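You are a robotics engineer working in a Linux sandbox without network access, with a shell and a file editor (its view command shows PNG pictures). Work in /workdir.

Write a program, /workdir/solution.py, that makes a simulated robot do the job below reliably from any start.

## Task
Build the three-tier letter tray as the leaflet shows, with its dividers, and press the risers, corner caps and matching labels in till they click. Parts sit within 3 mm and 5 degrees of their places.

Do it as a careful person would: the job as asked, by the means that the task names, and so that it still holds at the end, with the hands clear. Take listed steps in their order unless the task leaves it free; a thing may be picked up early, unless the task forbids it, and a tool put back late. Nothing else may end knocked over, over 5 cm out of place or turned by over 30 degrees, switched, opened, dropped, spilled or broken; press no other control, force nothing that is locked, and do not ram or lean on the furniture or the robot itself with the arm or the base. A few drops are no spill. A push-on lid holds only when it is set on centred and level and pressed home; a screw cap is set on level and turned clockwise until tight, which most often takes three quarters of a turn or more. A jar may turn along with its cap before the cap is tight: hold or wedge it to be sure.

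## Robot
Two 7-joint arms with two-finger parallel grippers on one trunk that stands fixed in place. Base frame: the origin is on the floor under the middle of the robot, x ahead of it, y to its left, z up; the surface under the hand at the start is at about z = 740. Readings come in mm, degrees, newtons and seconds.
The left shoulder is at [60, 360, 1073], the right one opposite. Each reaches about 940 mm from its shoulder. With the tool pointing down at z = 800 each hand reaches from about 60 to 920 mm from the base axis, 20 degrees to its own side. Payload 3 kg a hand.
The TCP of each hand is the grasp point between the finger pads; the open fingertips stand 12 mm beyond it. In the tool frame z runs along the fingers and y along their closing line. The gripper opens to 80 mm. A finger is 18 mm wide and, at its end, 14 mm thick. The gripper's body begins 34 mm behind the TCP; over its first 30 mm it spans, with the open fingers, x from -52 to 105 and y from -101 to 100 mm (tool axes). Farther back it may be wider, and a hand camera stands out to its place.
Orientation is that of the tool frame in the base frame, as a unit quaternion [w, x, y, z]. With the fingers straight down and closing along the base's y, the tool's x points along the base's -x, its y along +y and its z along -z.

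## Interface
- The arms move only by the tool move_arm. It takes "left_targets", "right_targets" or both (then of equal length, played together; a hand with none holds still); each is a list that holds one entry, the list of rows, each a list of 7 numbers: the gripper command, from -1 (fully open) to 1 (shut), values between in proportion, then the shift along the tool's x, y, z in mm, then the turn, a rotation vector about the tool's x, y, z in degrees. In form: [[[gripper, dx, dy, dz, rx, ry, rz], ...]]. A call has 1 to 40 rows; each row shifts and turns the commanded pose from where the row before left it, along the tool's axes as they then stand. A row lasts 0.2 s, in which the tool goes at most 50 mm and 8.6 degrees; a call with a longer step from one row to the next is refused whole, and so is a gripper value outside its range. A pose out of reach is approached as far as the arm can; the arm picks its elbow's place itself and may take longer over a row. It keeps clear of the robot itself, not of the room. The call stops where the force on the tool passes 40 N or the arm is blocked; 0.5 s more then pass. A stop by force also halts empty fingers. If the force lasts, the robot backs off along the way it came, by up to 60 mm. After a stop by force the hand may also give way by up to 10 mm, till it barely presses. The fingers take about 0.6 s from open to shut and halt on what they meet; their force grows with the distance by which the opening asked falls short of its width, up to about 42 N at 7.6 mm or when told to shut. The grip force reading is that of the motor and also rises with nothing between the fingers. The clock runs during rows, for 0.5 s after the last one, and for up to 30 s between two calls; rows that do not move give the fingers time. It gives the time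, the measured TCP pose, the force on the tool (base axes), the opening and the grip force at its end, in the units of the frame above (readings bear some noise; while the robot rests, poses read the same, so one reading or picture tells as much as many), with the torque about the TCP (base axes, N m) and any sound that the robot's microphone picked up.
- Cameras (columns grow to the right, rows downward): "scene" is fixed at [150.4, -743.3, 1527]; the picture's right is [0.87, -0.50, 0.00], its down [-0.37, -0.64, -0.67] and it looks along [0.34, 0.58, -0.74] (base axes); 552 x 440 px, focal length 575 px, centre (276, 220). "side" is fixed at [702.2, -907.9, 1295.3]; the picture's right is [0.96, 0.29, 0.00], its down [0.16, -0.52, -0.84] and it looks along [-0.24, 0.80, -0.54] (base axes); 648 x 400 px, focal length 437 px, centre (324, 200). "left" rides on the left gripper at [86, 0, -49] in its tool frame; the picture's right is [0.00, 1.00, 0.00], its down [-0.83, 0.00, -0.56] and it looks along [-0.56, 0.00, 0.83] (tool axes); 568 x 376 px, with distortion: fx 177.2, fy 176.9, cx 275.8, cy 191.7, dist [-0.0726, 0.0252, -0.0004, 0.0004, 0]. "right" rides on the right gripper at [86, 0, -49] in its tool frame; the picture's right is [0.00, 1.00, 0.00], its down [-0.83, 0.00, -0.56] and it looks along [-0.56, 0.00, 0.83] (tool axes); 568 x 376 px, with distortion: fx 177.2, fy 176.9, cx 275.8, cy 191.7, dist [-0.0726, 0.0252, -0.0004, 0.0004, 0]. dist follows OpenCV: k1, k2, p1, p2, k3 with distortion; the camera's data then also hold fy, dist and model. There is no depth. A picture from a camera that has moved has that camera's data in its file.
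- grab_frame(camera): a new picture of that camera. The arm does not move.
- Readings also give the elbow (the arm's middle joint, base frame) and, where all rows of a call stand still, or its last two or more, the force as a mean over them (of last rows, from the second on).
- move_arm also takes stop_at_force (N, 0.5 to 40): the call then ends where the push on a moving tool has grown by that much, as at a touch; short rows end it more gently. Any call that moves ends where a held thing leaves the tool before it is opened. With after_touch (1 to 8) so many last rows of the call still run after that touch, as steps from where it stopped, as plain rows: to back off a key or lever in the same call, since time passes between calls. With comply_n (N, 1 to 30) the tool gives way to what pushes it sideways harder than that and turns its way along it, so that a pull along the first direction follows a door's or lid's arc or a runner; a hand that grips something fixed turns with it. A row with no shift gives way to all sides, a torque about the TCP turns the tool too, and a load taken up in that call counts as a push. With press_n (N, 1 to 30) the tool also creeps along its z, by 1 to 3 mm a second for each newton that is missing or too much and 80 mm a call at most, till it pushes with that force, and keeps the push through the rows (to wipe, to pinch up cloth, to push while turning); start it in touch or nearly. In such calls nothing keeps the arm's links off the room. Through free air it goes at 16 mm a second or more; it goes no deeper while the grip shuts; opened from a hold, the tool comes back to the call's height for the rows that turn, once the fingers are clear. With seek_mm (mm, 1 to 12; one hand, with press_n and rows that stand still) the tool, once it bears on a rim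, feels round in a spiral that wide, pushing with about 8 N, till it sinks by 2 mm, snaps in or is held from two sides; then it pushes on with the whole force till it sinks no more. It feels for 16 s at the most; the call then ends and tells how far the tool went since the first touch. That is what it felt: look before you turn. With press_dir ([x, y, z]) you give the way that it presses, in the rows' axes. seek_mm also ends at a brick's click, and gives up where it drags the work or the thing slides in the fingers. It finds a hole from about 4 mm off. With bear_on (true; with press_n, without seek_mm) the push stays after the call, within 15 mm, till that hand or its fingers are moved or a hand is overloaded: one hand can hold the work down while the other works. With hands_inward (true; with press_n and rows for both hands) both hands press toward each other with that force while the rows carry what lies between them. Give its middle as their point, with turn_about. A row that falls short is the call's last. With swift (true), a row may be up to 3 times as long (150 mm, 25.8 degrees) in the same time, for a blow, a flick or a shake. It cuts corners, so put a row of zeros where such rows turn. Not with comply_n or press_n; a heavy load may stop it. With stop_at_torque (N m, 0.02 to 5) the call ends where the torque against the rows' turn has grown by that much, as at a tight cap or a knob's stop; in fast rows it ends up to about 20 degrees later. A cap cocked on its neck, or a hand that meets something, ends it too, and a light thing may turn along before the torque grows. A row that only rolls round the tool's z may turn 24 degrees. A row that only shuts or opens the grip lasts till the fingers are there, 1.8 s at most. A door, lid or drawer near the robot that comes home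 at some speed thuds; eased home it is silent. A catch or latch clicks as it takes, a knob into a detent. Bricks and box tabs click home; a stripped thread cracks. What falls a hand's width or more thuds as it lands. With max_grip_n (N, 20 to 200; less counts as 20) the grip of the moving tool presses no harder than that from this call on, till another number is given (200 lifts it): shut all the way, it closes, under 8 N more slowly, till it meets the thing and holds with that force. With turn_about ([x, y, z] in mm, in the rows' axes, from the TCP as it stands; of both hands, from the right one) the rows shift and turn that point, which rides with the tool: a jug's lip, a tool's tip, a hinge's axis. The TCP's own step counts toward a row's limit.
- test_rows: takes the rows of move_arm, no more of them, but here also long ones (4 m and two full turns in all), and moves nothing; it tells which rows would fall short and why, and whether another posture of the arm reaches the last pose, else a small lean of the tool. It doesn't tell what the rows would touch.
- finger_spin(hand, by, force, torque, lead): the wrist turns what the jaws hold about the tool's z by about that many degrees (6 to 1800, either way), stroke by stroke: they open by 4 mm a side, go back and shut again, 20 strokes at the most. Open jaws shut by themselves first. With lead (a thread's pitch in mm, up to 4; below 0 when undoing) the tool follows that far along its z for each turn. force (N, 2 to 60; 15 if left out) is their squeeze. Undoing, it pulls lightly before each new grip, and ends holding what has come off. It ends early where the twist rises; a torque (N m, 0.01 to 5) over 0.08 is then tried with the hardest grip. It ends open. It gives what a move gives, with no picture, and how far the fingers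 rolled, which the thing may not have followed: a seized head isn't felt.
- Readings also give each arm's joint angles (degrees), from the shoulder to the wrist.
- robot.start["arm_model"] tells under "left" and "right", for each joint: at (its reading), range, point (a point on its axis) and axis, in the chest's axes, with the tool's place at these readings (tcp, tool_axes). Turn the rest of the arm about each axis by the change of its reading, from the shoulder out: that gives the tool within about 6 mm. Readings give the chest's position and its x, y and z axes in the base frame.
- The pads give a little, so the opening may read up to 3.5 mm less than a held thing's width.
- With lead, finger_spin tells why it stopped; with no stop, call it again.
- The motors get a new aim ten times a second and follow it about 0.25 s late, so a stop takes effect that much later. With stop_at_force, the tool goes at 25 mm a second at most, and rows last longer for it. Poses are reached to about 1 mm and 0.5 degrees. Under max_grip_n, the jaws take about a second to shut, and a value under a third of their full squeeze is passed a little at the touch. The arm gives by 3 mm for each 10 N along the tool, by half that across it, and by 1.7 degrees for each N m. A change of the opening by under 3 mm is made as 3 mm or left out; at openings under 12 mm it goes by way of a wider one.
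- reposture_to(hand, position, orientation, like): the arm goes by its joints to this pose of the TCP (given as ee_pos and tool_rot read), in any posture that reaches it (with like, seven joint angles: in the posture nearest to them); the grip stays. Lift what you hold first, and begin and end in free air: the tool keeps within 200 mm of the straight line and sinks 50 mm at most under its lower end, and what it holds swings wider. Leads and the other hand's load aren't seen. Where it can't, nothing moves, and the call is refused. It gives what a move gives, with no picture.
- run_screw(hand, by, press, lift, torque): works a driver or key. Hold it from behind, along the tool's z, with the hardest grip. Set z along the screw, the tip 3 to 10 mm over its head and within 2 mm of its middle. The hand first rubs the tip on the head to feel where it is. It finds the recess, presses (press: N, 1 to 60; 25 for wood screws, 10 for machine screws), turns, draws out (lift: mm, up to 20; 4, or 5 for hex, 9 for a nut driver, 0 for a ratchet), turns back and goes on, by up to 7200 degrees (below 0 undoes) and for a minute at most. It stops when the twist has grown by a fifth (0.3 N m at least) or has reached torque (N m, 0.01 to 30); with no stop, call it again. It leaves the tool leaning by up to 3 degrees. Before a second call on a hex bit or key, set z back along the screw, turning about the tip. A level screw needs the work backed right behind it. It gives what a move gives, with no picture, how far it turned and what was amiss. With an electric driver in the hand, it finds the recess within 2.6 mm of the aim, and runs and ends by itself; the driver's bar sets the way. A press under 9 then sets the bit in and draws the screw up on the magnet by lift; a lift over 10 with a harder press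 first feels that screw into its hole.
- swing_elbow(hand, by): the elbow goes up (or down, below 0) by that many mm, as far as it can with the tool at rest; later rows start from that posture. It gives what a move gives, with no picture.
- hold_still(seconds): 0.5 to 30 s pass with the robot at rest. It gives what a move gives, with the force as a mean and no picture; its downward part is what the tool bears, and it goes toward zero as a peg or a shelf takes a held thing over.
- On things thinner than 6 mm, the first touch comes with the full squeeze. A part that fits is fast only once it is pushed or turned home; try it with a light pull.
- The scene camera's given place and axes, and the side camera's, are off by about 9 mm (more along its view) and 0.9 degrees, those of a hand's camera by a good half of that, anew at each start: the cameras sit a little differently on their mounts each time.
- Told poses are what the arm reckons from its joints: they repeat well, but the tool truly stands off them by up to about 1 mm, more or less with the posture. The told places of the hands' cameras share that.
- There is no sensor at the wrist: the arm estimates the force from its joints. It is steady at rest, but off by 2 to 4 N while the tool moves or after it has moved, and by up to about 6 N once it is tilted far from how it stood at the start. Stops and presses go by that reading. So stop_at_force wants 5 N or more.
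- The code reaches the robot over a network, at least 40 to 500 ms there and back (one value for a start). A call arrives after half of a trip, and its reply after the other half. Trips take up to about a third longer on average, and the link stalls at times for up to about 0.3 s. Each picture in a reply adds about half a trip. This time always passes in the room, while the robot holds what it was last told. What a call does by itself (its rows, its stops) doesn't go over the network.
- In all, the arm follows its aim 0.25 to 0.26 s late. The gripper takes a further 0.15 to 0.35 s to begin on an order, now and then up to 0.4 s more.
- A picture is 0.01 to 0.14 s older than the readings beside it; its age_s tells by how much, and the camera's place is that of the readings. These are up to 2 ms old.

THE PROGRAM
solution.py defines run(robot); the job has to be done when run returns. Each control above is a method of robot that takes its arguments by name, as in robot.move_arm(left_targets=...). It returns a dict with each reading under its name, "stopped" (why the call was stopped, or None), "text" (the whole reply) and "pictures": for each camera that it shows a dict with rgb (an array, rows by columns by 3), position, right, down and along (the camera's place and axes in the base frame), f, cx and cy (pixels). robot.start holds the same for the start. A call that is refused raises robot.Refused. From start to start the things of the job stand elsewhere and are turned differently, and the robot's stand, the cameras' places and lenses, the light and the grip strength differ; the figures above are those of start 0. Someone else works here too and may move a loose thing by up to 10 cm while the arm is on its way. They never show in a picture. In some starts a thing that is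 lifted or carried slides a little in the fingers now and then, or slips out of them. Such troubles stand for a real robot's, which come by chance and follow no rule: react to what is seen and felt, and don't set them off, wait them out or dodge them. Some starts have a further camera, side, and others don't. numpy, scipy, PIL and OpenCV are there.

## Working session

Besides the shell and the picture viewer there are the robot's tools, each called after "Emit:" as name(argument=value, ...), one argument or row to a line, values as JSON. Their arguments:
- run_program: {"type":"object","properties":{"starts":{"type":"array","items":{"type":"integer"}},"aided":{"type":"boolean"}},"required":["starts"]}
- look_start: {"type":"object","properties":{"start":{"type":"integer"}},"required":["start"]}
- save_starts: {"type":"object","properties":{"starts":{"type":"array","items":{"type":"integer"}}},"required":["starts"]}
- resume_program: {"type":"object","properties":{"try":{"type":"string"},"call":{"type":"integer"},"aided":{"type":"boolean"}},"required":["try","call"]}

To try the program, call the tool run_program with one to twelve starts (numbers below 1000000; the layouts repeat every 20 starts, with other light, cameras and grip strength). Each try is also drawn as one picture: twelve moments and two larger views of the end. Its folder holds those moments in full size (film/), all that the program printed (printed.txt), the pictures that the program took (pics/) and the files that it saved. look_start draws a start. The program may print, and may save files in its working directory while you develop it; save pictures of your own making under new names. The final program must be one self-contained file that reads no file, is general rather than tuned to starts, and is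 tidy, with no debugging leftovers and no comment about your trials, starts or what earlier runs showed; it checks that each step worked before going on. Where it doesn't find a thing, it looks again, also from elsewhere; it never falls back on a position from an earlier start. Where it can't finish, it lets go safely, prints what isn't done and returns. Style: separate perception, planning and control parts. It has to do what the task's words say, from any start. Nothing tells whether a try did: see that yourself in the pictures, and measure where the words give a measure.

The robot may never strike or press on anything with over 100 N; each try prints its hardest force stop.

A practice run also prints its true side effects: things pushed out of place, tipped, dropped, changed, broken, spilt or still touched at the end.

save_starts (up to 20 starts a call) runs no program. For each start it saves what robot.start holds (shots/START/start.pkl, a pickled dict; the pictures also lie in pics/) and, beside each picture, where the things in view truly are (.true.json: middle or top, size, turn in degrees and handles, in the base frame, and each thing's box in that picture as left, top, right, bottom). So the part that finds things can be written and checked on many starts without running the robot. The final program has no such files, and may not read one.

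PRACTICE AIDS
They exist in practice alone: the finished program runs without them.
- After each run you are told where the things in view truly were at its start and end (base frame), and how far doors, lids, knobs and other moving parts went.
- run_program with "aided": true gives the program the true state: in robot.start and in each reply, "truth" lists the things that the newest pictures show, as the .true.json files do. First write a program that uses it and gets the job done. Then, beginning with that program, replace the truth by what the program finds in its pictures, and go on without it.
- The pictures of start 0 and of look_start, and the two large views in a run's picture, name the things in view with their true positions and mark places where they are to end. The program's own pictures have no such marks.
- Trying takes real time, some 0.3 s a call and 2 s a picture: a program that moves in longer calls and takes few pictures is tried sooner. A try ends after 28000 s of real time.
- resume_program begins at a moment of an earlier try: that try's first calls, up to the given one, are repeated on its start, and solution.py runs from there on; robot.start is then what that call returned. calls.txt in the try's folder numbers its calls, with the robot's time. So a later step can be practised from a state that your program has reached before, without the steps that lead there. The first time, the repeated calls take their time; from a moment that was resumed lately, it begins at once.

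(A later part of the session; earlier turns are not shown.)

```bash
cd /workdir && cat src/20_vision.py
```

```text
# ====================================================================== perception

NOMINAL_MOUNT = np.array([[0, -0.8268, -0.5625, 86.0], [1, 0, 0, 0], [0, -0.5625, 0.8268, -48.3], [0, 0, 0, 1]])
DIRECTIONS = np.radians(np.arange(8) * 22.5)
# Ways in which an edge may run in space; the level ones come first.
WAYS = np.array([(pose(yaw=yaw) @ pitched(rise))[:3, 0] for rise, step in ((0, 22.5), (30, 30), (60, 60), (90, 360))
                 for yaw in np.arange(0, 360 if rise else 180, step)])
COARSE, FINE = (8, 6, 4, 3, 2, 1.5, 1.5), (3, 2, 1.5, 1.5)


class View:
    """One picture of a hand's camera, taken with the TCP at position. mount is where the camera really sits on the tool."""

    def __init__(self, picture, position, opening, mount=NOMINAL_MOUNT):
        axes = np.c_[picture["right"], picture["down"], picture["along"]]
        self.tool = pose(position)
        self.tool[:3, :3] = Rotation.from_matrix(axes @ NOMINAL_MOUNT[:3, :3].T).as_matrix()
        self.mount, self.fingers = mount, fingers(round(opening, 1))
        self.image = np.asarray(picture["rgb"], np.float32)
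        self.focal = np.array([picture["f"], picture.get("fy", picture["f"])])
        self.centre = np.array([picture["cx"], picture["cy"]]) - 0.5
        self.lens = np.array(picture.get("dist", np.zeros(5)), float)
        self.blank = np.zeros(self.image.shape[:2], bool)

    @property
    def camera(self):
        return self.tool @ self.mount

    def project(self, points):
        local = apply(inv(self.camera), points)
        depth = np.maximum(local[..., 2], 0.3 * norm(local[..., :2]) + 1e-6)
        x, y = local[..., 0] / depth, local[..., 1] / depth
        k1, k2, p1, p2, k3 = self.lens
        r2 = x * x + y * y
        scale = 1 + r2 * (k1 + r2 * (k2 + r2 * k3))
        return np.stack([x * scale + 2 * p1 * x * y + p2 * (r2 + 2 * x * x),
                         y * scale + p1 * (r2 + 2 * y * y) + 2 * p2 * x * y], -1) * self.focal + self.centre

    def on_level(self, pixels, z):
        """Where the rays of these pixels meet the height z."""
        if not len(pixels):
            return np.zeros((0, 3))
        flat = cv2.undistortPoints(((pixels - self.centre) / self.focal)[:, None], np.eye(3), self.lens)[:, 0]
        rays = np.c_[flat, np.ones(len(flat))] @ self.camera[:3, :3].T
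        return self.camera[:3, 3] + rays * (z - self.camera[2, 3]) / np.minimum(rays[:, 2:], -1e-3)

    def sample(self, pixels):
        pixels = pixels.astype(np.float32)
        return cv2.remap(self.image, pixels[..., 0], pixels[..., 1], cv2.INTER_CUBIC, None, cv2.BORDER_REPLICATE)

    def colours(self, points):
        return self.sample(self.project(points)[None])[0]

    def sees(self, points, blockers=(), hand_margin=0.7):
        """Which points lie in the picture, behind neither the hand nor the (shape, pose, margin) given."""
        pixels, eye = self.project(points), self.camera[:3, 3]
        seen = ((pixels > 3) & (pixels < np.array(self.image.shape[1::-1]) - 4)).all(1)
        seen[seen] = ~self.blank[tuple(np.rint(pixels[seen]).astype(int).T[::-1])]
        for shape, where, margin in [(PALM, self.tool, hand_margin), (self.fingers, self.tool, hand_margin), *blockers]:
            if seen.any():
                back = inv(where)
                seen[seen] = ~shape.hides(apply(back, eye), apply(back, points[seen]), margin)
        return seen

    def edginess(self):
        """For each of eight directions, how clearly an edge runs that way through each pixel (0 to 255)."""
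        smooth = cv2.GaussianBlur(self.image, (0, 0), 0.6)
        dx, dy = (cv2.Sobel(smooth, -1, *order, scale=1 / 8) for order in ((1, 0), (0, 1)))
        xx, xy, yy = (dx * dx).sum(2), (dx * dy).sum(2), (dy * dy).sum(2)
        total = xx + yy + max(36.0, 12 * float(np.median(xx + yy)))
        return np.array([np.clip(255 * ((yy - xx) * np.cos(2 * a) - 2 * xy * np.sin(2 * a)) / total, 0, 255)
                         for a in DIRECTIONS], np.uint8)

    def without(self, placed_shapes):
        """A copy of this view that is blind to the hand and to the edges of these shapes."""
        rows, columns = self.image.shape[:2]
        pixels = np.stack(np.meshgrid(np.arange(2.0, columns, 4), np.arange(2.0, rows, 4)), -1)
        boards = [(shape, where, 5) for shape, where in placed_shapes if shape is LEAFLET]
        hidden = ~self.sees(self.on_level(pixels.reshape(-1, 2), TABLE_Z), boards, hand_margin=1.5)
        blank = cv2.resize(hidden.reshape(pixels.shape[:2]).astype(np.uint8), (columns, rows))
        wires = np.vstack([apply(where, np.r_[shape.wires, shape.edges.point] if shape.edges else shape.wires)
                           for shape, where in placed_shapes])
        wires = wires[self.sees(wires, [(shape, where, -1) for shape, where in placed_shapes])]
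        blank[tuple(np.rint(self.project(wires)).astype(int).T[::-1])] = 1
        other = copy.copy(self)
        other.blank = cv2.dilate(blank, np.ones((5, 5))) > 0
        other.edginess = self.edginess * ~other.blank
        return other

    def edge_grid(self, xs, ys, z, ways=WAYS[:8]):
        """The edginess of a level grid of points, for each of the ways in which an edge might run through them."""
        points = np.stack(np.meshgrid(xs, ys, [z], indexing="ij"), -1)[:, :, 0]
        pixels, sight = self.project(points), points - self.camera[:3, 3]
        along_x, along_y = np.gradient(pixels, axis=(0, 1))
        along_z = (sight[..., :1] * along_x + sight[..., 1:2] * along_y) / np.maximum(-sight[..., 2:], 1)
        size = np.array(self.image.shape[1::-1])
        inside = ((pixels > 1) & (pixels < size - 2)).all(-1)
        grid = np.zeros((len(ways), *inside.shape), np.uint8)
        if inside.any():
            blur = np.ones([1 + 2 * int(np.percentile(norm(along_x[inside]), 80) / 2)] * 2, np.uint8)
            edginess = np.array([cv2.dilate(channel, blur) for channel in self.edginess])
            slopes = np.stack([along_x[inside], along_y[inside], along_z[inside]]).astype(np.float32)
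            column, row = np.rint(pixels[inside]).astype(int).T
            grid[:, inside] = edginess[direction_of(np.tensordot(ways.astype(np.float32), slopes, 1)), row, column]
        return grid


def direction_of(vectors):
    return np.rint(np.arctan2(vectors[..., 1], vectors[..., 0]) / DIRECTIONS[1]).astype(int) % 8


class Match:
    """Model edges compared with a picture: how far across each lies the picture's nearest edge."""

    def __init__(self, view, edges, reach):
        self.point = edges.point
        self.pixel = view.project(edges.point)
        slope = np.stack([view.project(edges.point + 0.05 * axis) - self.pixel for axis in np.eye(3)], -1) / 0.05
        along = np.einsum("nij,nj->ni", slope, edges.tangent)
        length = norm(along) + 1e-9
        self.normal = np.c_[along[:, 1], -along[:, 0]] / length[:, None]
        self.slope = np.einsum("ni,nij->nj", self.normal, slope)
        to_twin = (self.slope * edges.twin).sum(1)
        self.inward = np.sign(to_twin)
        blurred = np.where(norm(edges.twin) > 0, np.clip((np.abs(to_twin) - 1.5) / 2.5, 0.2, 1) ** 2, 1)
        self.share = edges.weight * np.minimum(length, 1.5)
        self.offset, self.contrast = self._search(view, np.sign((self.slope * edges.dark).sum(1)), reach)
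        self.weight = self.share * self.contrast ** 2 / (self.contrast ** 2 + 15 ** 2) * (blurred if reach < 3.5 else 1)

    def _search(self, view, dark_side, reach):
        if not len(self.point):
            return np.zeros(0), np.zeros(0)
        steps = np.arange(-reach - 1.0, reach + 1.01, 0.5)
        line = self.pixel[:, None] + steps[:, None] * self.normal[:, None]
        sideways = self.normal[:, None, ::-1] * (-1, 1)
        profile = sum(view.sample(line + k * sideways) for k in (-0.8, 0, 0.8)) / 3
        change = profile[:, 2:] - profile[:, :-2]
        strength, steps = norm(change), steps[1:-1]
        middle = strength[:, 1:-1]
        peak = (middle >= strength[:, 2:]) & (middle > strength[:, :-2])
        peak &= change[:, 1:-1].sum(2) * dark_side[:, None] <= 0
        merit = peak * np.sqrt(middle) * np.exp(-(steps[1:-1] / reach) ** 2)
        best, rows = merit.argmax(1) + 1, np.arange(len(merit))
        before, at, after = (strength[rows, best + k] for k in (-1, 0, 1))
        offset = steps[best] + 0.25 * (before - after) / np.minimum(before - 2 * at + after, -1e-6)
        found = merit.max(1) > 0
        return offset * found, at * found

    def jacobian(self, frame):
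        """Pixels per mm and per degree of the model's motion, along and about the axes of frame."""
        slope = self.slope @ frame[:3, :3]
        return np.c_[slope, np.radians(np.cross(apply(inv(frame), self.point), slope))]

    @property
    def agreeing(self):
        return (self.share * (np.abs(self.offset) < 0.7) * np.clip(self.contrast / 8 - 0.5, 0, 1)).sum()


def solve_robustly(jacobian, offset, weight, reach, drift, spread):
    """The step that best explains the offsets, given how far each unknown has drifted and may spread."""
    step, prior = np.zeros(len(spread)), 1 / np.asarray(spread, float) ** 2
    for _ in range(6):
        trust = weight / (1 + ((offset - jacobian @ step) / (0.3 * reach)) ** 2) / 0.5 ** 2
        information = jacobian.T @ (jacobian * trust[:, None]) + np.diag(prior)
        step = np.linalg.solve(information, jacobian.T @ (trust * offset) - prior * drift)
    return step


def own_edges(view, shape, where):
    """The edges of a shape that face a camera."""
    eye = apply(inv(where), view.camera[:3, 3])
    edges = shape.edges_from(eye)
    return edges.only(~shape.hides(eye, edges.point, -0.3)).moved(where)


def visible_edges(view, group, others):
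    """The edges of the (shape, pose) pairs in group that neither they nor the others hide."""
    eye = view.camera[:3, 3]
    edges = Edges.join([shape.edges_from(apply(inv(where), eye)).moved(where) for shape, where in group])
    blockers = [(s, p, -0.3) for s, p in group] + [(s, p, 1.2) for s, p in others]
    return edges.only(view.sees(edges.point, blockers))


def match_group(view, group, others, reach):
    return Match(view, visible_edges(view, group, others), reach)


def match_pads(view, reach):
    return Match(view, view.fingers.edges.moved(view.tool), reach)


class Fit:
    """The pose at which a rigid group of shapes best agrees with some views.

    members are (shape, pose in the group); spread is how far the guess may be off, along and
    about its own axes. Narrow faces may all look a little too wide or too thin, which is a
    seventh unknown. score is the share of the visible edges that the pictures confirm.
    """

    def __init__(self, members, guess, views, spread, reaches=FINE, others=()):
        self.pose = guess
        for reach in reaches:
            group = [(shape, self.pose @ local) for shape, local in members]
            matches = [match_group(view, group, others, reach) for view in views]
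            self.pose = self.pose @ twist(solve_robustly(
                np.vstack([np.c_[m.jacobian(self.pose), m.inward] for m in matches]),
                np.concatenate([m.offset for m in matches]), np.concatenate([m.weight for m in matches]),
                reach, np.r_[untwist(inv(guess) @ self.pose), 0], np.r_[spread, 0.3]))
        self.support = sum(m.agreeing for m in matches)
        self.score = self.support / max(sum(m.share.sum() for m in matches), 1.0)
        self.merit = self.score * self.support / (self.support + 20)


def sweep(templates, guess, reach, turn, cell, count):
    """Slide and turn level edges over the table; give the poses at which the pictures show them best.

    templates are (edges as they lie at guess, the views to look in).
    """
    steps = np.ceil(np.broadcast_to(reach, 2) / cell).astype(int)
    radius = max(norm(edges.point[:, :2] - guess[:2, 3]).max(initial=cell) for edges, _ in templates)
    yaws = np.linspace(-turn, turn, 1 + 2 * int(np.ceil(np.radians(turn) * radius / cell)))
    scores = np.zeros((len(yaws), *(2 * steps + 1)), np.float32)
    for edges, views in templates:
        heights = np.rint(edges.point[:, 2] / (3 * cell))
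        for height in np.unique(heights):
            layer = edges.only(heights == height)
            turned = [layer.moved(nudged(guess, [0, 0, 0, 0, 0, yaw]) @ inv(guess)) for yaw in yaws]
            cells = np.rint((np.array([t.point[:, :2] for t in turned]) - guess[:2, 3]) / cell).astype(int)
            low, high = cells.min((0, 1)), cells.max((0, 1))
            xs, ys = (guess[k, 3] + cell * np.arange(low[k] - steps[k], high[k] + steps[k] + 1) for k in (0, 1))
            grid = np.max([view.edge_grid(xs, ys, layer.point[:, 2].mean()) for view in views], axis=0)
            windows = np.lib.stride_tricks.sliding_window_view(grid, scores.shape[1:], axis=(1, 2))
            for score, t, (i, j) in zip(scores, turned, np.moveaxis(cells - low, 2, 1)):
                score += np.einsum("n,nij->ij", layer.weight.astype(np.float32), windows[direction_of(t.tangent), i, j])
    return [nudged(guess, [*((peak[1:] - steps) * cell), 0, 0, 0, yaws[peak[0]]])
            for peak in highest_peaks(scores, count)]


def tumble(shape, turns, views, middle, reach, heights, cell, count):
    """The poses at which the views best show a shape that is turned in one of these ways.

    Its middle is within reach of the given one, and its lowest point is between the two heights.
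    """
    steps = np.ceil(np.r_[np.broadcast_to(reach, 2), np.ptp(heights) / 2] / cell).astype(int)
    poses = [resting(shape, turn, middle[:2], np.mean(heights)) for turn in turns]
    templates = []
    for where in poses:
        edges = Edges.join([shape.edges_from(apply(inv(where), view.camera[:3, 3])) for view in views[:2]])
        length = np.cumsum(norm(edges.tangent) * edges.weight)
        templates.append(edges.only(np.searchsorted(length, (np.arange(64) + 0.5) / 64 * length[-1])).moved(where))
    cells = np.rint(np.array([edges.point for edges in templates]) / cell).astype(int)
    low, high = cells.min((0, 1)), cells.max((0, 1))
    xs, ys, zs = (cell * np.arange(low[k] - steps[k], high[k] + steps[k] + 1) for k in range(3))
    volume = np.array([np.sort([view.edge_grid(xs, ys, z, WAYS) for view in views], axis=0)[-3:].sum(0, np.uint16)
                       for z in zs]).transpose(1, 2, 3, 0).copy()
    windows = np.lib.stride_tricks.sliding_window_view(volume, 2 * steps + 1, axis=(1, 2, 3))
    (best, which), by_turn = np.zeros((2, *windows.shape[4:]), int), []
    for index, (edges, (i, j, k)) in enumerate(zip(templates, np.moveaxis(cells - low, 2, 1))):
        score = windows[np.abs(edges.tangent @ WAYS.T).argmax(1), i, j, k].sum(0, np.uint16)
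        by_turn.append((score.max(), index, np.unravel_index(score.argmax(), score.shape)))
        which[score > best] = index
        best = np.maximum(best, score)
    by_place = [(which[tuple(peak)], peak) for peak in highest_peaks(best, count)]
    found = []
    for index, peak in by_place + [entry[1:] for entry in sorted(by_turn, reverse=True)]:
        where = shifted(poses[index], (peak - steps) * cell)
        if len(found) < 2 * count and all(mismatch(shape, where, other) > 3 * cell for other in found):
            found.append(where)
    return found


def best_shifts(sightings, reach, cell, count=1):
    """The shifts at which the pictures show some edges best.

    sightings are (view, edges, frame); shifts and their reach go along the axes of each frame.
    """
    axes = [cell * np.arange(-np.ceil(r / cell), np.ceil(r / cell) + 1) for r in reach]
    shifts = np.stack(np.meshgrid(*axes, indexing="ij"), -1)
    scores = np.zeros(shifts.shape[:3])
    for view, edges, frame in sightings:
        edginess = np.array([cv2.blur(cv2.dilate(channel, np.ones((3, 3))), (3, 3)) for channel in view.edginess])
        directions = direction_of(view.project(edges.point + 0.1 * edges.tangent) - view.project(edges.point))
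        for point, direction, weight in zip(edges.point, directions, edges.weight):
            pixels = np.rint(view.project(point + shifts @ frame[:3, :3].T)).astype(int)
            column, row = np.moveaxis(np.clip(pixels, 0, np.array(edginess.shape[:0:-1]) - 1), -1, 0)
            scores += weight * edginess[direction, row, column]
    return shifts[tuple(highest_peaks(scores, count).T)]


def highest_peaks(scores, count):
    peaks = np.argwhere(scores == maximum_filter(scores, 5, mode="nearest"))
    return peaks[np.argsort(-scores[tuple(peaks.T)])[:count]]


def level_edges(edges, most):
    """At most so many of the edges that run level."""
    level = np.flatnonzero(np.abs(edges.tangent[:, 2]) < 0.2 * norm(edges.tangent))
    return edges.only(level[::1 + len(level) // most])


def locate(members, guess, views, reach, turn, spread, others=()):
    """The best fit of a group that stands within reach mm and turn degrees of the guess."""
    group = [(shape, guess @ local) for shape, local in members]
    templates = [(level_edges(visible_edges(view, group, others), 200), [view]) for view in views]
    distance = min(norm(view.camera[:3, 3] - e.point).min(initial=400) for (e, _), view in zip(templates, views))
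    cell = max(distance / 130, reach / 12)
    unmoved = Fit(members, guess, views, spread, FINE, others)
    moved = max((Fit(members, g, views, spread, FINE, others) for g in sweep(templates, guess, reach, turn, cell, 4)),
                key=lambda fit: fit.merit)
    return moved if moved.merit > 1.08 * unmoved.merit else unmoved


def find_mount(views):
    """Where a camera roughly sits on its tool, from how its finger pads show."""
    pads = [(v, v.fingers.edges.only(slice(None, None, 3)).moved(v.tool), v.tool) for v in views]
    shift = best_shifts(pads, (21, 18, 21), 1.5)[0]
    for view in views:
        view.mount = shifted(view.mount, -shift)
    return calibrate(views, [])


def calibrate(views, sightings):
    """Where a camera sits on its tool, from its own finger pads and from trays seen from several sides.

    sightings are (tray, its views). The trays' poses are refined along with the camera's.
    """
    guesses = [tray.pose for tray, _ in sightings]
    told = [view.tool for view in views]
    correction = views[0].mount @ inv(NOMINAL_MOUNT)
    count = 6 * (1 + len(sightings) + len(views))
    spread = np.r_[[5, 5, 5, 1, 1, 1], [20, 20, 3, 0.1, 0.1, 5] * len(sightings), ([0.3] * 3 + [0.06] * 3) * len(views)]
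    for reach in (5, 4, 3, 2, 2, 1.5, 1.5, 1.5):
        blocks = []
        for view in views:
            match = match_pads(view, min(reach, 3))
            blocks.append((match, {0: -match.jacobian(view.tool)}))
        for index, (tray, tray_views) in enumerate(sightings):
            for view in tray_views:
                match = match_group(view, [(tray.shape, tray.pose)], (), reach)
                moved = -match.jacobian(view.tool)
                blocks.append((match, {0: moved, 1 + index: match.jacobian(tray.pose),
                                       1 + len(sightings) + views.index(view): moved}))
        rows = []
        for match, columns in blocks:
            rows.append(np.zeros((len(match.offset), count)))
            for index, block in columns.items():
                rows[-1][:, 6 * index:6 * index + 6] = block
        drift = np.concatenate([untwist(correction)]
                               + [untwist(inv(g) @ tray.pose) for g, (tray, _) in zip(guesses, sightings)]
                               + [untwist(inv(t) @ view.tool) for t, view in zip(told, views)])
        step = solve_robustly(np.vstack(rows), np.concatenate([m.offset for m, _ in blocks]),
                              np.concatenate([m.weight for m, _ in blocks]), reach, drift, spread)
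        steps = [twist(s) for s in step.reshape(-1, 6)]
        correction = steps[0] @ correction
        for (tray, _), move in zip(sightings, steps[1:]):
            tray.pose = tray.pose @ move
        for view, move in zip(views, steps[1 + len(sightings):]):
            view.tool, view.mount = view.tool @ move, correction @ NOMINAL_MOUNT
    return correction @ NOMINAL_MOUNT
```

```bash
cd /workdir && sed -n 1,290p src/30_scene.py
```

```text
TABLE_MIDDLE, TABLE_REACH = (520.0, 0.0), (250.0, 600.0)
FIXED = 0.02                                # how far the guess is off for what cannot be otherwise
STANDING = (5, 5, 0.05, 0.1, 0.1, 2)        # how far the guess for a thing that rests at a known height may be off
INVENTORY = {"teal tray": (TRAY, 1), "orange tray": (TRAY, 1), "cream tray": (RIBBED_TRAY, 1), "rack": (RACK, 2),
             "teal label": (LABEL, 1), "orange label": (LABEL, 1), "cream label": (LABEL, 1), "riser": (RISER, 8),
             "cap": (CAP, 4), "divider": (DIVIDER, 2), "leaflet": (LEAFLET, 1), "table edge": (TABLE_EDGE, 1)}
SMALL = (RISER, CAP, LABEL, DIVIDER)


class Scene:
    """What is known of the things on the table."""

    def __init__(self):
        self.things = []
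        self.bare = []              # spots on the table where nothing unknown lies

    def add(self, name, local, parent=None):
        self.things.append(Thing(name, INVENTORY[name][0], local, parent))
        return self.things[-1]

    def all(self, name):
        return [thing for thing in self.things if thing.name.endswith(name)]

    def __getitem__(self, name):
        return self.all(name)[0]

    def copy(self):
        other = Scene()
        other.things = [copy.copy(thing) for thing in self.things]
        for thing in other.things:
            if thing.parent in self.things:
                thing.parent = other.things[self.things.index(thing.parent)]
        return other

    def missing(self):
        return [name for name, (_, count) in INVENTORY.items() for _ in range(count - len(self.all(name)))]

    def spare(self, name):
        return [thing for thing in self.all(name) if not thing.fitted]

    def strays(self):
        """The small parts that are in no rack and no seat."""
        return [t for t in self.things if t.parent is None and t.shape in SMALL]

    def stack(self):
        """The trays that are in the letter tray, from the bottom up."""
        return [thing for thing in self.family(self["teal tray"]) if thing.shape in TRAYS]

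    def family(self, thing):
        """A thing with all that stands in it."""
        return [thing] + [t for child in self.things if child.parent is thing for t in self.family(child)]

    def apart_from(self, *things):
        return [(t.shape, t.pose) for t in self.things if t not in things]

    def over_table(self, point):
        return apply(inv(self["table edge"].pose), point)[0] > 0

    def floor_under(self, point, falling=None):
        """The height at which something that falls at this point comes to rest."""
        floors = [TABLE_Z]
        for thing in self.all("tray") + self.all("rack"):
            box = thing.shape.boxes[0]
            if thing is not falling and (np.abs(apply(inv(thing.pose), (*point[:2], TABLE_Z))[:2]) < box[:2, 1]).all():
                floors.append(thing.pose[2, 3] + box[2, 1])
        return max(floors)


def best_views(views, shape, where, count):
    """The views that show most of a shape from closest by."""
    points = apply(where, shape.skin[::1 + len(shape.skin) // 40])
    merits = [view.sees(points).mean() ** 2 / norm(view.camera[:3, 3] - points.mean(0)) for view in views]
    return [views[i] for i in np.argsort(merits)[::-1][:count] if merits[i] > 0]


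def colour_at(views, points):
    return np.median(np.vstack([view.colours(points) for view in views]), axis=0)


def warmth(rgb):
    """How much redder than blue a colour is, on a log scale that brightness does not change."""
    return np.log((np.maximum(rgb[..., 0], 0) + 8) / (np.maximum(rgb[..., 2], 0) + 8))


def colour_names(colours):
    """What some trays' or labels' colours are called. Where all three are there, they are told from each other."""
    redness = [np.log((max(rgb[0], 0) + 8) / (max(rgb[1], 0) + 8)) for rgb in colours]
    ranks = np.argsort(np.argsort(redness)) if len(colours) == 3 else np.searchsorted((-0.15, 0.25), redness)
    return [("teal", "cream", "orange")[rank] for rank in ranks]


def search_table(shape, z, turn, views, count):
    """Fits of a shape that stands anywhere on the table, each with its views, best first and no two alike."""
    guess = pose((*TABLE_MIDDLE, z))
    top = shape.edges.only(shape.edges.point[:, 2] > -1)
    found = []
    for place in sweep([(level_edges(top.moved(guess), 150), views)], guess, TABLE_REACH, turn, 5.0, count):
        near = best_views(views, shape, place, 3)
        if near:
            found.append((locate([(shape, SELF)], place, near, 10, 4, (5, 5, 1.5, 0.15, 0.15, 2)), near))
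    found.sort(key=lambda entry: -entry[0].merit)
    return [(fit.pose, near) for i, (fit, near) in enumerate(found)
            if fit.score > 0.4 and all(norm(fit.pose[:2, 3] - f.pose[:2, 3]) > 170 for f, _ in found[:i])]


def find_trays(scene, views):
    floor = [(x, y, TRAY_FLOOR) for x in (-40, 0, 40) for y in (-60, 0, 60)]
    found = search_table(TRAY, TABLE_Z, 180, views, 12)[:3]
    for (where, _), colour in zip(found, colour_names([colour_at(near, apply(where, floor)) for where, near in found])):
        if not scene.all(colour + " tray"):
            scene.add(colour + " tray", levelled(where, TABLE_Z + TEAL_FEET * (colour == "teal")))


def find_racks(scene, views):
    """Add the two blocks that are darker than the table beyond their ends."""
    top = [(x, y, 0) for x in range(-150, 151, 20) for y in (-8, 8)]
    beyond = [(x, y, -RACK_SIZE[2]) for x in (-195, -180, 180, 195) for y in (-30, 0, 30)]
    for where, near in search_table(RACK, TABLE_Z + RACK_SIZE[2], 90, views, 12):
        dark = colour_at(near, apply(where, top)).sum() < 0.8 * colour_at(near, apply(where, beyond)).sum()
        apart = all(norm(thing.pose[:2, 3] - where[:2, 3]) > 120 for thing in scene.things)
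        if dark and apart and len(scene.all("rack")) < 2:
            scene.add("rack", levelled(where, TABLE_Z + RACK_SIZE[2]))


def agreement(views, group, others=()):
    """The share of a group's visible edges that the views confirm."""
    matches = [match_group(view, group, others, 2) for view in views]
    return sum(m.agreeing for m in matches) / max(sum(m.share.sum() for m in matches), 5.0)


def stands_at(scene, shape, where, views, least=0.42):
    """Whether the views show a part of this shape in just this place. Seen edge on, an empty slot looks like a plate."""
    eyes = apply(inv(where), [view.camera[:3, 3] for view in views])
    oblique = [view for view, eye in zip(views, eyes) if shape in (RISER, CAP) or abs(eye[1]) > 0.15 * norm(eye)]
    return any(Fit([(shape, SELF)], where, [view], (1.5, 1.5, 1, 0.5, 0.5, 0.5), FINE,
                   [(t.shape, t.pose) for t in scene.all("rack") + scene.all("tray")]).merit > least
               for view in best_views(oblique or views, shape, where, 2))


def rack_seats(row):
    """What a rack with its holes in this row has seats for, and where."""
    return ([(RISER if x < 50 else CAP, pose((x, row, 0))) for x in RACK_HOLES]
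            + [(DIVIDER, pose((RACK_DIVIDER, -row, -RACK_DEPTH)))]
            + [(LABEL, pose((x, -row, -RACK_DEPTH))) for x in RACK_LABELS])


def empty_seats(scene, rack):
    return [(shape, seat) for shape, seat in rack_seats(rack.row)
            if all(norm(t.local[:3, 3] - seat[:3, 3]) > 10 for t in scene.family(rack)[1:])]


def find_rack_contents(scene, views):
    """Tell which way round the racks stand, and which of their seats hold a riser, a divider or a label."""
    labels = []
    for rack in scene.all("rack"):
        near = best_views(views, RACK, rack.pose, 4)
        ways = itertools.product((rack.pose, rack.pose @ pose(yaw=180)), (-RACK_ROW, RACK_ROW))
        rack.pose, rack.row = max(ways, key=lambda way: agreement(
            near, [(shape, way[0] @ seat) for shape, seat in rack_seats(way[1]) if shape is not CAP], [(RACK, way[0])]))
        for shape, seat in rack_seats(rack.row):
            if shape is LABEL and stands_at(scene, shape, rack.pose @ seat, near):
                labels.append((label_colour(rack.pose @ seat, best_views(near, shape, rack.pose @ seat, 3)), seat, rack))
            elif shape in (RISER, DIVIDER) and stands_at(scene, shape, rack.pose @ seat, near):
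                scene.add("riser" if shape is RISER else "divider", seat, rack)
    for name, (_, seat, rack) in zip(colour_names([colour for colour, _, _ in labels]), labels):
        scene.add(name + " label", seat, rack)


def find_leaflet(scene, views):
    middle = np.mean([rack.pose[:2, 3] for rack in scene.all("rack")], axis=0)
    guess = pose((middle[0] + 260, middle[1], TABLE_Z)) @ twist([0, 0, 0, 0, LEAFLET_LEAN, 0])
    near = best_views(views, LEAFLET, guess, 6)
    low = LEAFLET.edges.point[:, 2] < 2
    sides = LEAFLET.edges.only(np.flatnonzero(~low)[::3])
    fits = [Fit([(LEAFLET, SELF)], place @ pose(shift), near, (10, 10, 1, 0.1, 1, 2), COARSE)
            for place in sweep([(LEAFLET.edges.only(low).moved(guess), near)], guess, (110, 240), 35, 4.0, 6)
            for shift in best_shifts([(view, sides.moved(place), place) for view in near], (0, 200, 0), 3.0, 2)]
    best = max(fits, key=lambda fit: fit.merit)
    if best.score > 0.6:
        scene.add("leaflet", best.pose)


def find_table_edge(scene, views):
    guess = pose((260, 0, TABLE_Z))
    edges = level_edges(TABLE_EDGE.edges.moved(guess), 100)
    scene.add("table edge", sweep([(edges, [view]) for view in views], guess, (80, 1), 3, 3.0, 1)[0])


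def masked_mean(values, mask, radii, cell):
    """The mean of the unmasked values in a ring about each cell, and the share of the ring that is unmasked."""
    reach = int(radii[1] / cell)
    distance = cell * np.hypot(*np.mgrid[-reach:reach + 1, -reach:reach + 1])
    ring = ((distance >= radii[0]) & (distance <= radii[1])).astype(np.float32)
    share, total = (cv2.filter2D(a.astype(np.float32), -1, ring / ring.sum()) for a in (mask, values * mask))
    return total / np.maximum(share, 1e-3), share


def brown_spots(scene, views, middle, reach, count, cell=2.0):
    """Places that the views show as a small spot of warmer colour than what is around it, clearest first."""
    blockers = [(t.shape, t.pose, 2.0) for t in scene.things if t.shape not in (RACK, RISER, CAP)]
    xs, ys = (np.arange(m - r, m + r + 1, cell) for m, r in zip(middle, np.broadcast_to(reach, 2)))
    grid = np.stack(np.meshgrid(xs, ys, middle[2:], indexing="ij"), -1)[:, :, 0]
    total, weight = np.zeros(grid.shape[:2]), np.full(grid.shape[:2], 0.02)
    for view in views:
        eye = view.camera[:3, 3]
        distance = norm(grid - eye)
        seen = distance < 480
        behind = grid + (grid - eye) * 10 / (eye[2] - grid[..., 2:])
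        seen[seen] = view.sees(behind[seen], blockers, hand_margin=3)
        warm = np.minimum(warmth(view.sample(view.project(grid))), 1.2)
        inner, inner_share = masked_mean(warm, seen, (0, 6.5), cell)
        outer, outer_share = masked_mean(warm, seen, (14, 20), cell)
        trust = (inner_share > 0.7) * (outer_share > 0.3) * (250 / distance) ** 4
        total += trust * (inner - outer)
        weight += trust
    contrast = total / weight
    peaks = highest_peaks(contrast * (contrast == maximum_filter(contrast, int(16 / cell))), count)
    return [grid[tuple(peak)] for peak in peaks if contrast[tuple(peak)] > 0.35 and scene.over_table(grid[tuple(peak)])
            and all(norm(cap.middle - grid[tuple(peak)]) > 18 for cap in scene.all("cap"))]


def refit(scene, thing, views, reach=8.0, support=0):
    """Whether a thing, with all that stands in it, is near its known pose. If so, that pose is brought up to date."""
    family, frame = scene.family(thing), pose(thing.pose[:3, 3])
    members = [(t.shape, inv(frame) @ t.pose) for t in family]
    if thing.shape is RACK:
        members += [(HOLE, inv(frame) @ thing.pose @ seat) for shape, seat in empty_seats(scene, thing)
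                    if shape in (RISER, CAP)]
    fit = locate(members, frame, views, reach, 3.0, STANDING, scene.apart_from(*family))
    found = fit.score > 0.5 and fit.support > support
    if found:
        thing.root.pose = levelled(fit.pose, frame[2, 3]) @ inv(frame) @ thing.root.pose
    return found


def find_moved(scene, thing, views):
    """Whether a tray or a rack is found within a hand's length of its known pose."""
    root, start = thing.root, thing.root.pose
    on_root = inv(start) @ thing.pose
    edges = level_edges(thing.shape.edges.moved(thing.pose), 150)
    for place in sweep([(edges, views)], thing.pose, 130, 90 if thing.shape in TRAYS else 45, 4.0, 6):
        root.pose = place @ inv(on_root)
        if refit(scene, thing, views, support=150):
            return True
    root.pose = start
    return False


def calibrate_on(scene, views):
    """Refine a camera's mount from the trays and racks that several of its views show."""
    things = scene.all("tray") + scene.all("rack")
    heights = [thing.pose[2, 3] for thing in things]
    sightings = [(thing, [view for view in views if norm(view.camera[:3, 3] - thing.pose[:3, 3]) < 450
                          and view.sees(apply(thing.pose, thing.shape.skin[::20])).mean() > 0.6]) for thing in things]
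    mount = calibrate(views, [sighting for sighting in sightings if len(sighting[1]) > 1])
    for thing, z in zip(things, heights):
        thing.pose = levelled(thing.pose, z)
    return mount


def between_pads(shape, held):
    local = apply(held, shape.skin)
    return ((np.abs(local[:, :2]) < (PAD_X + 2, 30)).all(1) & (local[:, 2] < PAD_TIP)).any()


def fit_in_hand(part, guess, view, others, play):
    """Fit a held part near a guess, which may be off by play: mm across and along the sight, and degrees."""
    x, _, z = apply(inv(view.tool) @ guess, part.shape.middle) - view.mount[:3, 3]
    frame = view.tool @ pitched(np.degrees(np.arctan2(x, z)))
    frame[:3, 3] = part.parent.pose[:3, 3]
    fit = Fit([(part.shape, inv(frame) @ guess)], frame, [view], play, FINE, others)
    return fit, fit.pose @ inv(frame) @ guess


def at_likely_distance(part, where, view):
    """One view hardly tells how far off a small part is: it has stayed near where it was, or has slid straight down."""
    if part.shape not in (RISER, CAP, LABEL):
        return where
    pinched = (inv(part.local) @ PINCH)[:3, 3]
    moved = apply(where, pinched) - apply(part.pose, pinched)
    sight = apply(where, part.shape.middle) - view.camera[:3, 3]
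    weights = np.array([1, 1, 0.05 if norm(np.cross(moved, sight)) > 1.5 * norm(sight) else 1])
    return shifted(where, -sight * (moved @ (weights * sight)) / (sight @ (weights * sight)))


def refit_held(scene, part, view):
    """Whether a part shows in the fingers, and where. The pads leave it free to slide down and to turn between them."""
    others = scene.apart_from(part)
```

```bash
cd /workdir && sed -n 290,545p src/30_scene.py
```

```text
    others = scene.apart_from(part)
    aside, sag = (0.2, 3.0) if part.shape in TRAYS else (FIXED, FIXED)
    best, where = fit_in_hand(part, part.pose, view, others, (
        1, aside, 1 if part.shape is DIVIDER else 2, sag, 0.3 if part.shape in (CAP, LABEL) else 1.5, aside))
    to_beat = 1.15 * best.merit
    plumb = view.tool @ pitched(np.degrees(np.arctan2(-view.tool[2, 0], -view.tool[2, 2])))
    for turn in (0, -6, 6, -12, 12, -20, 20, -30, 30, -42, 42, -55, 55):
        if best.score > (0.8 if abs(turn) < 30 else 0.55):
            break
        slid = shifted(view.tool, 18 * plumb[:3, 2]) @ PINCH @ pitched(turn) @ inv(PINCH) @ part.local
        edges = visible_edges(view, [(part.shape, slid)], ())
        edges = edges.only(slice(None, None, 1 + len(edges.point) // 80))
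        for shift in best_shifts([(view, edges, plumb)], (3, 0, 22), 1.0, 2 if turn else 4):
            guess = shifted(slid, plumb[:3, :3] @ shift)
            if between_pads(part.shape, inv(view.tool) @ guess):
                fit, found = fit_in_hand(part, guess, view, others, (1, aside, 1, sag, 2 if turn else 0.5, aside))
                merit = fit.merit * (0.9 - abs(turn) / 250 if turn else 1)
                if merit > to_beat:
                    best, where, to_beat = fit, found, merit
    if best.score > 0.4:
        part.pose = at_likely_distance(part, where, view)
    return best.score > 0.4


def seems_upside_down(scene, riser, view):
    """Whether a held riser shows better with its long pin where the short one was thought to be."""
    scores = [fit_in_hand(riser, way, view, scene.apart_from(riser), np.ones(6))[0].score
              for way in (riser.pose, end_for_end(RISER, riser.pose))]
    return scores[1] > scores[0]


class BrownPatch:
    """The part of a picture round a cap, split into what is brown and what is not."""

    ZOOM, HALF = 3, 36
    HULLS = [np.vstack([Edges.ring((0, 0, z), r - 0.2, step=r / 4).point for z, r in profile])
             for profile in (CAP.profile[1:4], CAP.profile[4:-1])]

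    def __init__(self, view, near, others):
        self.view, self.corner = view, view.project(near) - self.HALF
        steps = np.arange(2 * self.HALF * self.ZOOM) / self.ZOOM
        pixels = self.corner + np.stack(np.meshgrid(steps, steps), -1)
        colours = cv2.GaussianBlur(view.sample(pixels), (0, 0), 1.5)
        coarse = pixels[1::self.ZOOM, 1::self.ZOOM]
        at_cap, beyond = (view.on_level(coarse.reshape(-1, 2), z) for z in (near[2], near[2] - 12))
        open_to_view = (view.sees(at_cap, [(s, p, 0.5) for s, p in others]) & (norm(at_cap - near) < 24)
                        & view.sees(beyond, [(s, p, 1.5) for s, p in others if s not in (RACK, RISER, LEAFLET)]))
        self.valid = np.kron(open_to_view.reshape(coarse.shape[:2]), np.ones((self.ZOOM, self.ZOOM), bool))
        warm = warmth(colours)
        plain, brown = np.percentile(warm[self.valid], (35, 95)) if self.valid.any() else (0, 0)
        self.brown = self.valid & (warm > plain + max(0.25, 0.6 * (brown - plain)))

    def overlap(self, where):
        """How many cells are both brown and covered by a cap at this pose, and how many are either."""
        drawn = np.zeros(self.brown.shape, np.uint8)
        for hull in self.HULLS:
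            pixels = (self.view.project(apply(where, hull)) - self.corner) * self.ZOOM
            cv2.fillConvexPoly(drawn, cv2.convexHull(np.rint(16 * pixels).astype(np.int32)), 1, shift=4)
        drawn = (drawn > 0) & self.valid
        return np.count_nonzero(drawn & self.brown), np.count_nonzero(drawn | self.brown)


def fit_cap(scene, cap, views):
    """How well the views show a stray cap near its known place, by its colour and its edges, and how it rests.

    If it is sure how the cap rests, it can only have rolled, and most likely it has not.
    """
    near, others = np.r_[cap.middle[:2], scene.floor_under(cap.middle) + 10], scene.apart_from(cap)
    patches = [BrownPatch(view, near, others) for view in views]
    seen = [p.view.on_level(p.corner + np.argwhere(p.brown)[:, ::-1] / p.ZOOM, near[2]) for p in patches]
    middle = np.median(np.vstack(seen + [near[None]]), axis=0)[:2]

    def placed(values, rest):
        return shifted(pose(yaw=6 * values[2]) @ rest, (*values[:2], 0))

    def misfit(values, rest):
        both, either = np.sum([patch.overlap(placed(values, rest)) for patch in patches], axis=0)
        return 1 - both / max(either, 500)

    def refined(start, rest):
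        rolls = 10 < tilt_of(rest) < 170
        found = minimize(misfit, start, (rest,), "Nelder-Mead", options=dict(
            initial_simplex=start + np.r_[np.zeros((1, 3)), 2 * np.eye(3)], xatol=0.1, fatol=0.002))
        where = placed(found.x * (1, 1, rolls), rest)
        frame = pose(apply(where, CAP.middle))
        fit = Fit([(CAP, inv(frame) @ where)], frame, views, (1, 1, 0.1, 0.1, 0.1, 8 if rolls else 0.1), FINE, others)
        return (1 - found.fun + fit.score) / 2, fit.pose @ inv(frame) @ where

    results = []
    if cap.sure:
        merit, where = refined(np.r_[cap.middle[:2], 0], shifted(cap.pose, (*-cap.middle[:2], 0)))
        results.append((merit + 0.1, where))
    for tilt in CAP_RESTS:
        if not cap.sure or abs(tilt - tilt_of(cap.pose)) < 10:
            rest = resting(CAP, pitched(tilt), (-3 * np.sin(np.radians(tilt)), 0), scene.floor_under(middle))
            starts = [np.r_[middle, turn / 6] for turn in (range(0, 360, 20) if tilt % 180 else [0])]
            results += [refined(start, rest) for start in sorted(starts, key=lambda values: misfit(values, rest))[:5]]
    return best_of(results)


def find_caps(scene, views):
    """Add the caps: those in the racks' holes, and strays that want a closer look."""
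    for spot in brown_spots(scene, views, (*TABLE_MIDDLE, TABLE_Z + 19), (280, 560), 4):
        holes = [(seat, rack) for rack in scene.all("rack") for shape, seat in empty_seats(scene, rack)
                 if shape is CAP and norm((rack.pose @ seat)[:2, 3] - spot[:2]) < 7]
        scene.add("cap", *(holes[0] if holes else [pose((*spot[:2], TABLE_Z + CAP_PIN))])).sure = bool(holes)


def blind_to_known(scene, views, *but):
    """The views with all that is known left out of them, down to the empty holes and slots of the racks."""
    seats = [(HOLE, rack.pose @ seat) if shape in (RISER, CAP) else (shape, rack.pose @ at_height(seat, -shape.high[2]))
             for rack in scene.all("rack") for shape, seat in empty_seats(scene, rack)]
    return [view.without(scene.apart_from(*but) + seats) for view in views]


def fallen_turns(shape, cell):
    """How a fallen riser, label or divider may be turned: on a face, or on an edge and against something."""
    def angles(first, last, lever):
        return np.linspace(first, last, 1 + int(np.ceil(np.radians(last - first) * lever / (1.6 * cell))))

    if shape is RISER:
        tilts, lever = [pitched(angle) for angle in angles(0, 180, 25)], 25
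    else:
        lever, flat = shape.high[0], twist([0, 0, 0, 90, 0, 0])
        tilts = [twist([0, 0, 0, angle, 0, 0]) for angle in angles(0, 90, shape.middle[2])]
        tilts += [pitched(angle) @ flat for angle in angles(0, 90 if shape is LABEL else 30, lever)[1:]]
    return [pose(yaw=yaw) @ tilt for tilt in tilts for yaw in angles(0, 360, lever)[1:]]


def squared(shape, where):
    """A pose turned the shortest way till the shape would rest on a face, on an end or on its round side."""
    axis = where[:3, np.abs(where[2, :3]).argmax()]
    if shape is RISER and abs(where[2, 2]) < 0.7:
        axis = UP - where[2, 2] * where[:3, 2]
    return nudged(where, [0, 0, 0, *Rotation.align_vectors([UP], [axis * np.sign(axis[2])])[0].as_rotvec(degrees=True)])


def fit_freely(scene, part, views, guess, reaches=(4, 3, 2, 2, 1.5, 1.5)):
    """How well the views show a fallen part near a guess, and its pose. It rests squarely or else leans on something."""
    shape, others = TOPPLED_TRAY if part.shape in TRAYS else part.shape, scene.apart_from(part)

    def fitted(where, spread, leans):
        frame = pose(apply(where, shape.middle))
        fit = Fit([(shape, inv(frame) @ where)], frame, views, spread, reaches, others)
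        where = fit.pose @ inv(frame) @ where
        whole = sum(Match(view, own_edges(view, shape, where), 1.5).share.sum() for view in views)
        gap = min(other.distance(apply(inv(place) @ where, shape.skin)) for other, place in others)
        odd = min(gap, lowest(shape, where) - TABLE_Z) < -3.5 or leans and gap > 4
        merit = (1.3 * fit.score - 0.3) * np.sqrt(fit.support / max(fit.score, 0.01) / whole)
        return merit * scene.over_table(frame[:3, 3]) * (0.6 if odd else 0.85 if leans else 1), where

    results = [fitted(guess, (4, 4, 3, 6, 6, 6), True)]
    for start in (guess, results[0][1]):
        middle, square = apply(start, shape.middle), squared(shape, start)
        floor = scene.floor_under(middle, part)
        if norm(difference(square, start)) < 15:
            merit, where = fitted(resting(shape, square, middle[:2], floor), (3, 3, 0.5, 0.1, 0.1, 5), False)
            results.append((merit, raised(where, floor - lowest(shape, where))))
    return best_of(results)


def best_of(results):
    return max(results, key=lambda result: result[0])


def fit_fallen(scene, part, views):
    """How well close views show a stray riser, label or divider near its known place, and its pose."""
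    shape, blanked = part.shape, blind_to_known(scene, views, part)
    floor, cell = scene.floor_under(part.middle), 3.0 if shape is DIVIDER else 2.0
    heights = (TABLE_Z, TABLE_Z + 14) if floor < TABLE_Z + 20 else (floor, floor + 4)
    guesses = tumble(shape, fallen_turns(shape, cell), blanked, part.middle, 30, heights, cell, 6)
    merit, where = best_of(fit_freely(scene, part, blanked, guess) for guess in guesses)
    ways = [fit_freely(scene, part, blanked, way) for way in (where, end_for_end(shape, where))]
    if shape is LABEL:
        merit, where = max(ways, key=lambda way: way[0] * lettering(way[1], views))
        return merit * (colour_names([label_colour(where, views)])[0] in part.name), where
    likely = UP if shape is DIVIDER else 0.1 * part.handled * part.pose[:3, 2]
    merit, where = max(ways, key=lambda way: way[0] + way[1][:3, 2] @ likely)
    return merit, where @ pose(yaw=np.degrees(np.arctan2(-where[2, 1], -where[2, 0])) * (shape is RISER))


def lettering(where, views):
    """How much a label's brightness varies along the line where its lettering is if it is this way up."""
    total = 0
    for view in views:
        face = LABEL_SIZE[1] / 2 * np.sign(apply(inv(where), view.camera[:3, 3])[1])
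        lines = apply(where, [[(x, face, z) for x in np.arange(-16, 16.1, 0.7)] for z in (16, 18, 20)])
        total += np.log(np.maximum(view.sample(view.project(lines)).sum(2), 1)).std(1).mean()
    return total


def label_colour(where, views):
    """The colour of that bare side of a label which is uppermost."""
    _, y, z = where[2, :3]
    bare = (0, LABEL_SIZE[2] * (z > 0)) if abs(z) > abs(y) else (LABEL_SIZE[1] / 2 * np.sign(y), 5)
    return colour_at(views, apply(where, [(x, *bare) for x in range(-20, 21, 5)]))


def find_loose_tray(scene, tray, views):
    """Whether a tray that is not in the stack is found near its known place. It may lie aslant or lean on other things."""
    blanked, slopes = blind_to_known(scene, views, tray), range(-96, 97, 8)
    turns = [twist([0, 0, 0, x, y, 0]) @ pose(yaw=yaw_of(tray.pose) + yaw)
             for x, y, yaw in itertools.product(slopes, slopes, range(-42, 43, 7)) if np.hypot(x, y) < 100]
    guesses = []
    for rough in tumble(TOPPLED_TRAY, turns, blanked, tray.middle, 140, (TABLE_Z, TABLE_Z + 100), 8.0, 4):
        turns = [nudged(rough, [0, 0, 0, *turn]) for turn in itertools.product((-6, -3, 0, 3, 6), repeat=3)]
        guesses += tumble(TOPPLED_TRAY, turns, blanked, apply(rough, tray.shape.middle), 15,
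                          lowest(tray.shape, rough) + np.array([-20, 20]), 3.0, 1)
    last, tray.pose = tray.pose, levelled(tray.pose, TABLE_Z)
    if find_moved(scene, tray, views):
        guesses.append(tray.pose)
    _, where = best_of(fit_freely(scene, tray, blanked, guess, COARSE) for guess in guesses)
    merit, where = fit_freely(scene, tray, blanked, where)
    tray.pose = where if merit > 0.3 else last
    return merit > 0.3


def sits_level(scene, tray, view):
    """Whether a tray has come down on all four of its risers."""
    fit = Fit([(tray.shape, SELF)], tray.pose, [view], (2, 2, 4, 3, 3, 1), COARSE, scene.apart_from(tray))
    corners = [(*corner, TRAY_HEIGHT) for corner in CORNERS]
    return fit.score > 0.5 and (apply(fit.pose, corners) - apply(tray.pose, corners))[:, 2].max() < 4


def likely_places(scene, part, views):
    """Poses near which the views suggest that a lost part lies, likeliest first. Most do not go far."""
    stands = [t for t in scene.all("rack") + scene.all("tray") if scene.floor_under(t.middle) > TABLE_Z + 8]
    areas = {round(scene.floor_under(t.middle)): (t.middle[:2] if t.shape in TRAYS else TABLE_MIDDLE,
                                                  130 if t.shape in TRAYS else (250, 300)) for t in stands}
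    areas[TABLE_Z + 2] = (TABLE_MIDDLE, (280, 580))
    if part.shape is CAP:
        return [pose(spot) for floor, (middle, reach) in sorted(areas.items(), reverse=True)
                for spot in brown_spots(scene, views, (*middle, floor + 15), reach, 8)
                if abs(scene.floor_under(spot) - floor) < 5]
    blanked, found = blind_to_known(scene, views, part), []
    for floor, (middle, reach) in areas.items():
        for guess in tumble(part.shape, fallen_turns(part.shape, 4.0), blanked, middle, reach, (floor, floor), 4.0, 12):
            near = best_views(blanked, part.shape, guess, 3)
            if near and abs(scene.floor_under(apply(guess, part.shape.middle)) - floor) < 15:
                found.append(fit_freely(scene, part, near, guess, FINE))
    found.sort(key=lambda result: -result[0] - 0.15 * (norm((result[1] - part.pose)[:2, 3]) < 90))
    middles = [apply(where, part.shape.middle) for _, where in found]
    return [where for i, (_, where) in enumerate(found) if all(norm(middles[i] - m) > 35 for m in middles[:i])]


def bare_spots(scene, views):
    """Places on the table where the views show nothing but known things."""
    xs, ys = np.arange(310.0, 641, 5), np.arange(-520.0, 521, 5)
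    busy = np.max([view.edge_grid(xs, ys, TABLE_Z).max(0) for view in blind_to_known(scene, views)], axis=0)
    busy = cv2.blur((busy > 128).astype(np.float32), (15, 15))
    return [np.array([xs[i], ys[j]]) for i in range(6, len(xs) - 6, 4) for j in range(6, len(ys) - 6, 4)
            if busy[i, j] < 0.15]
```

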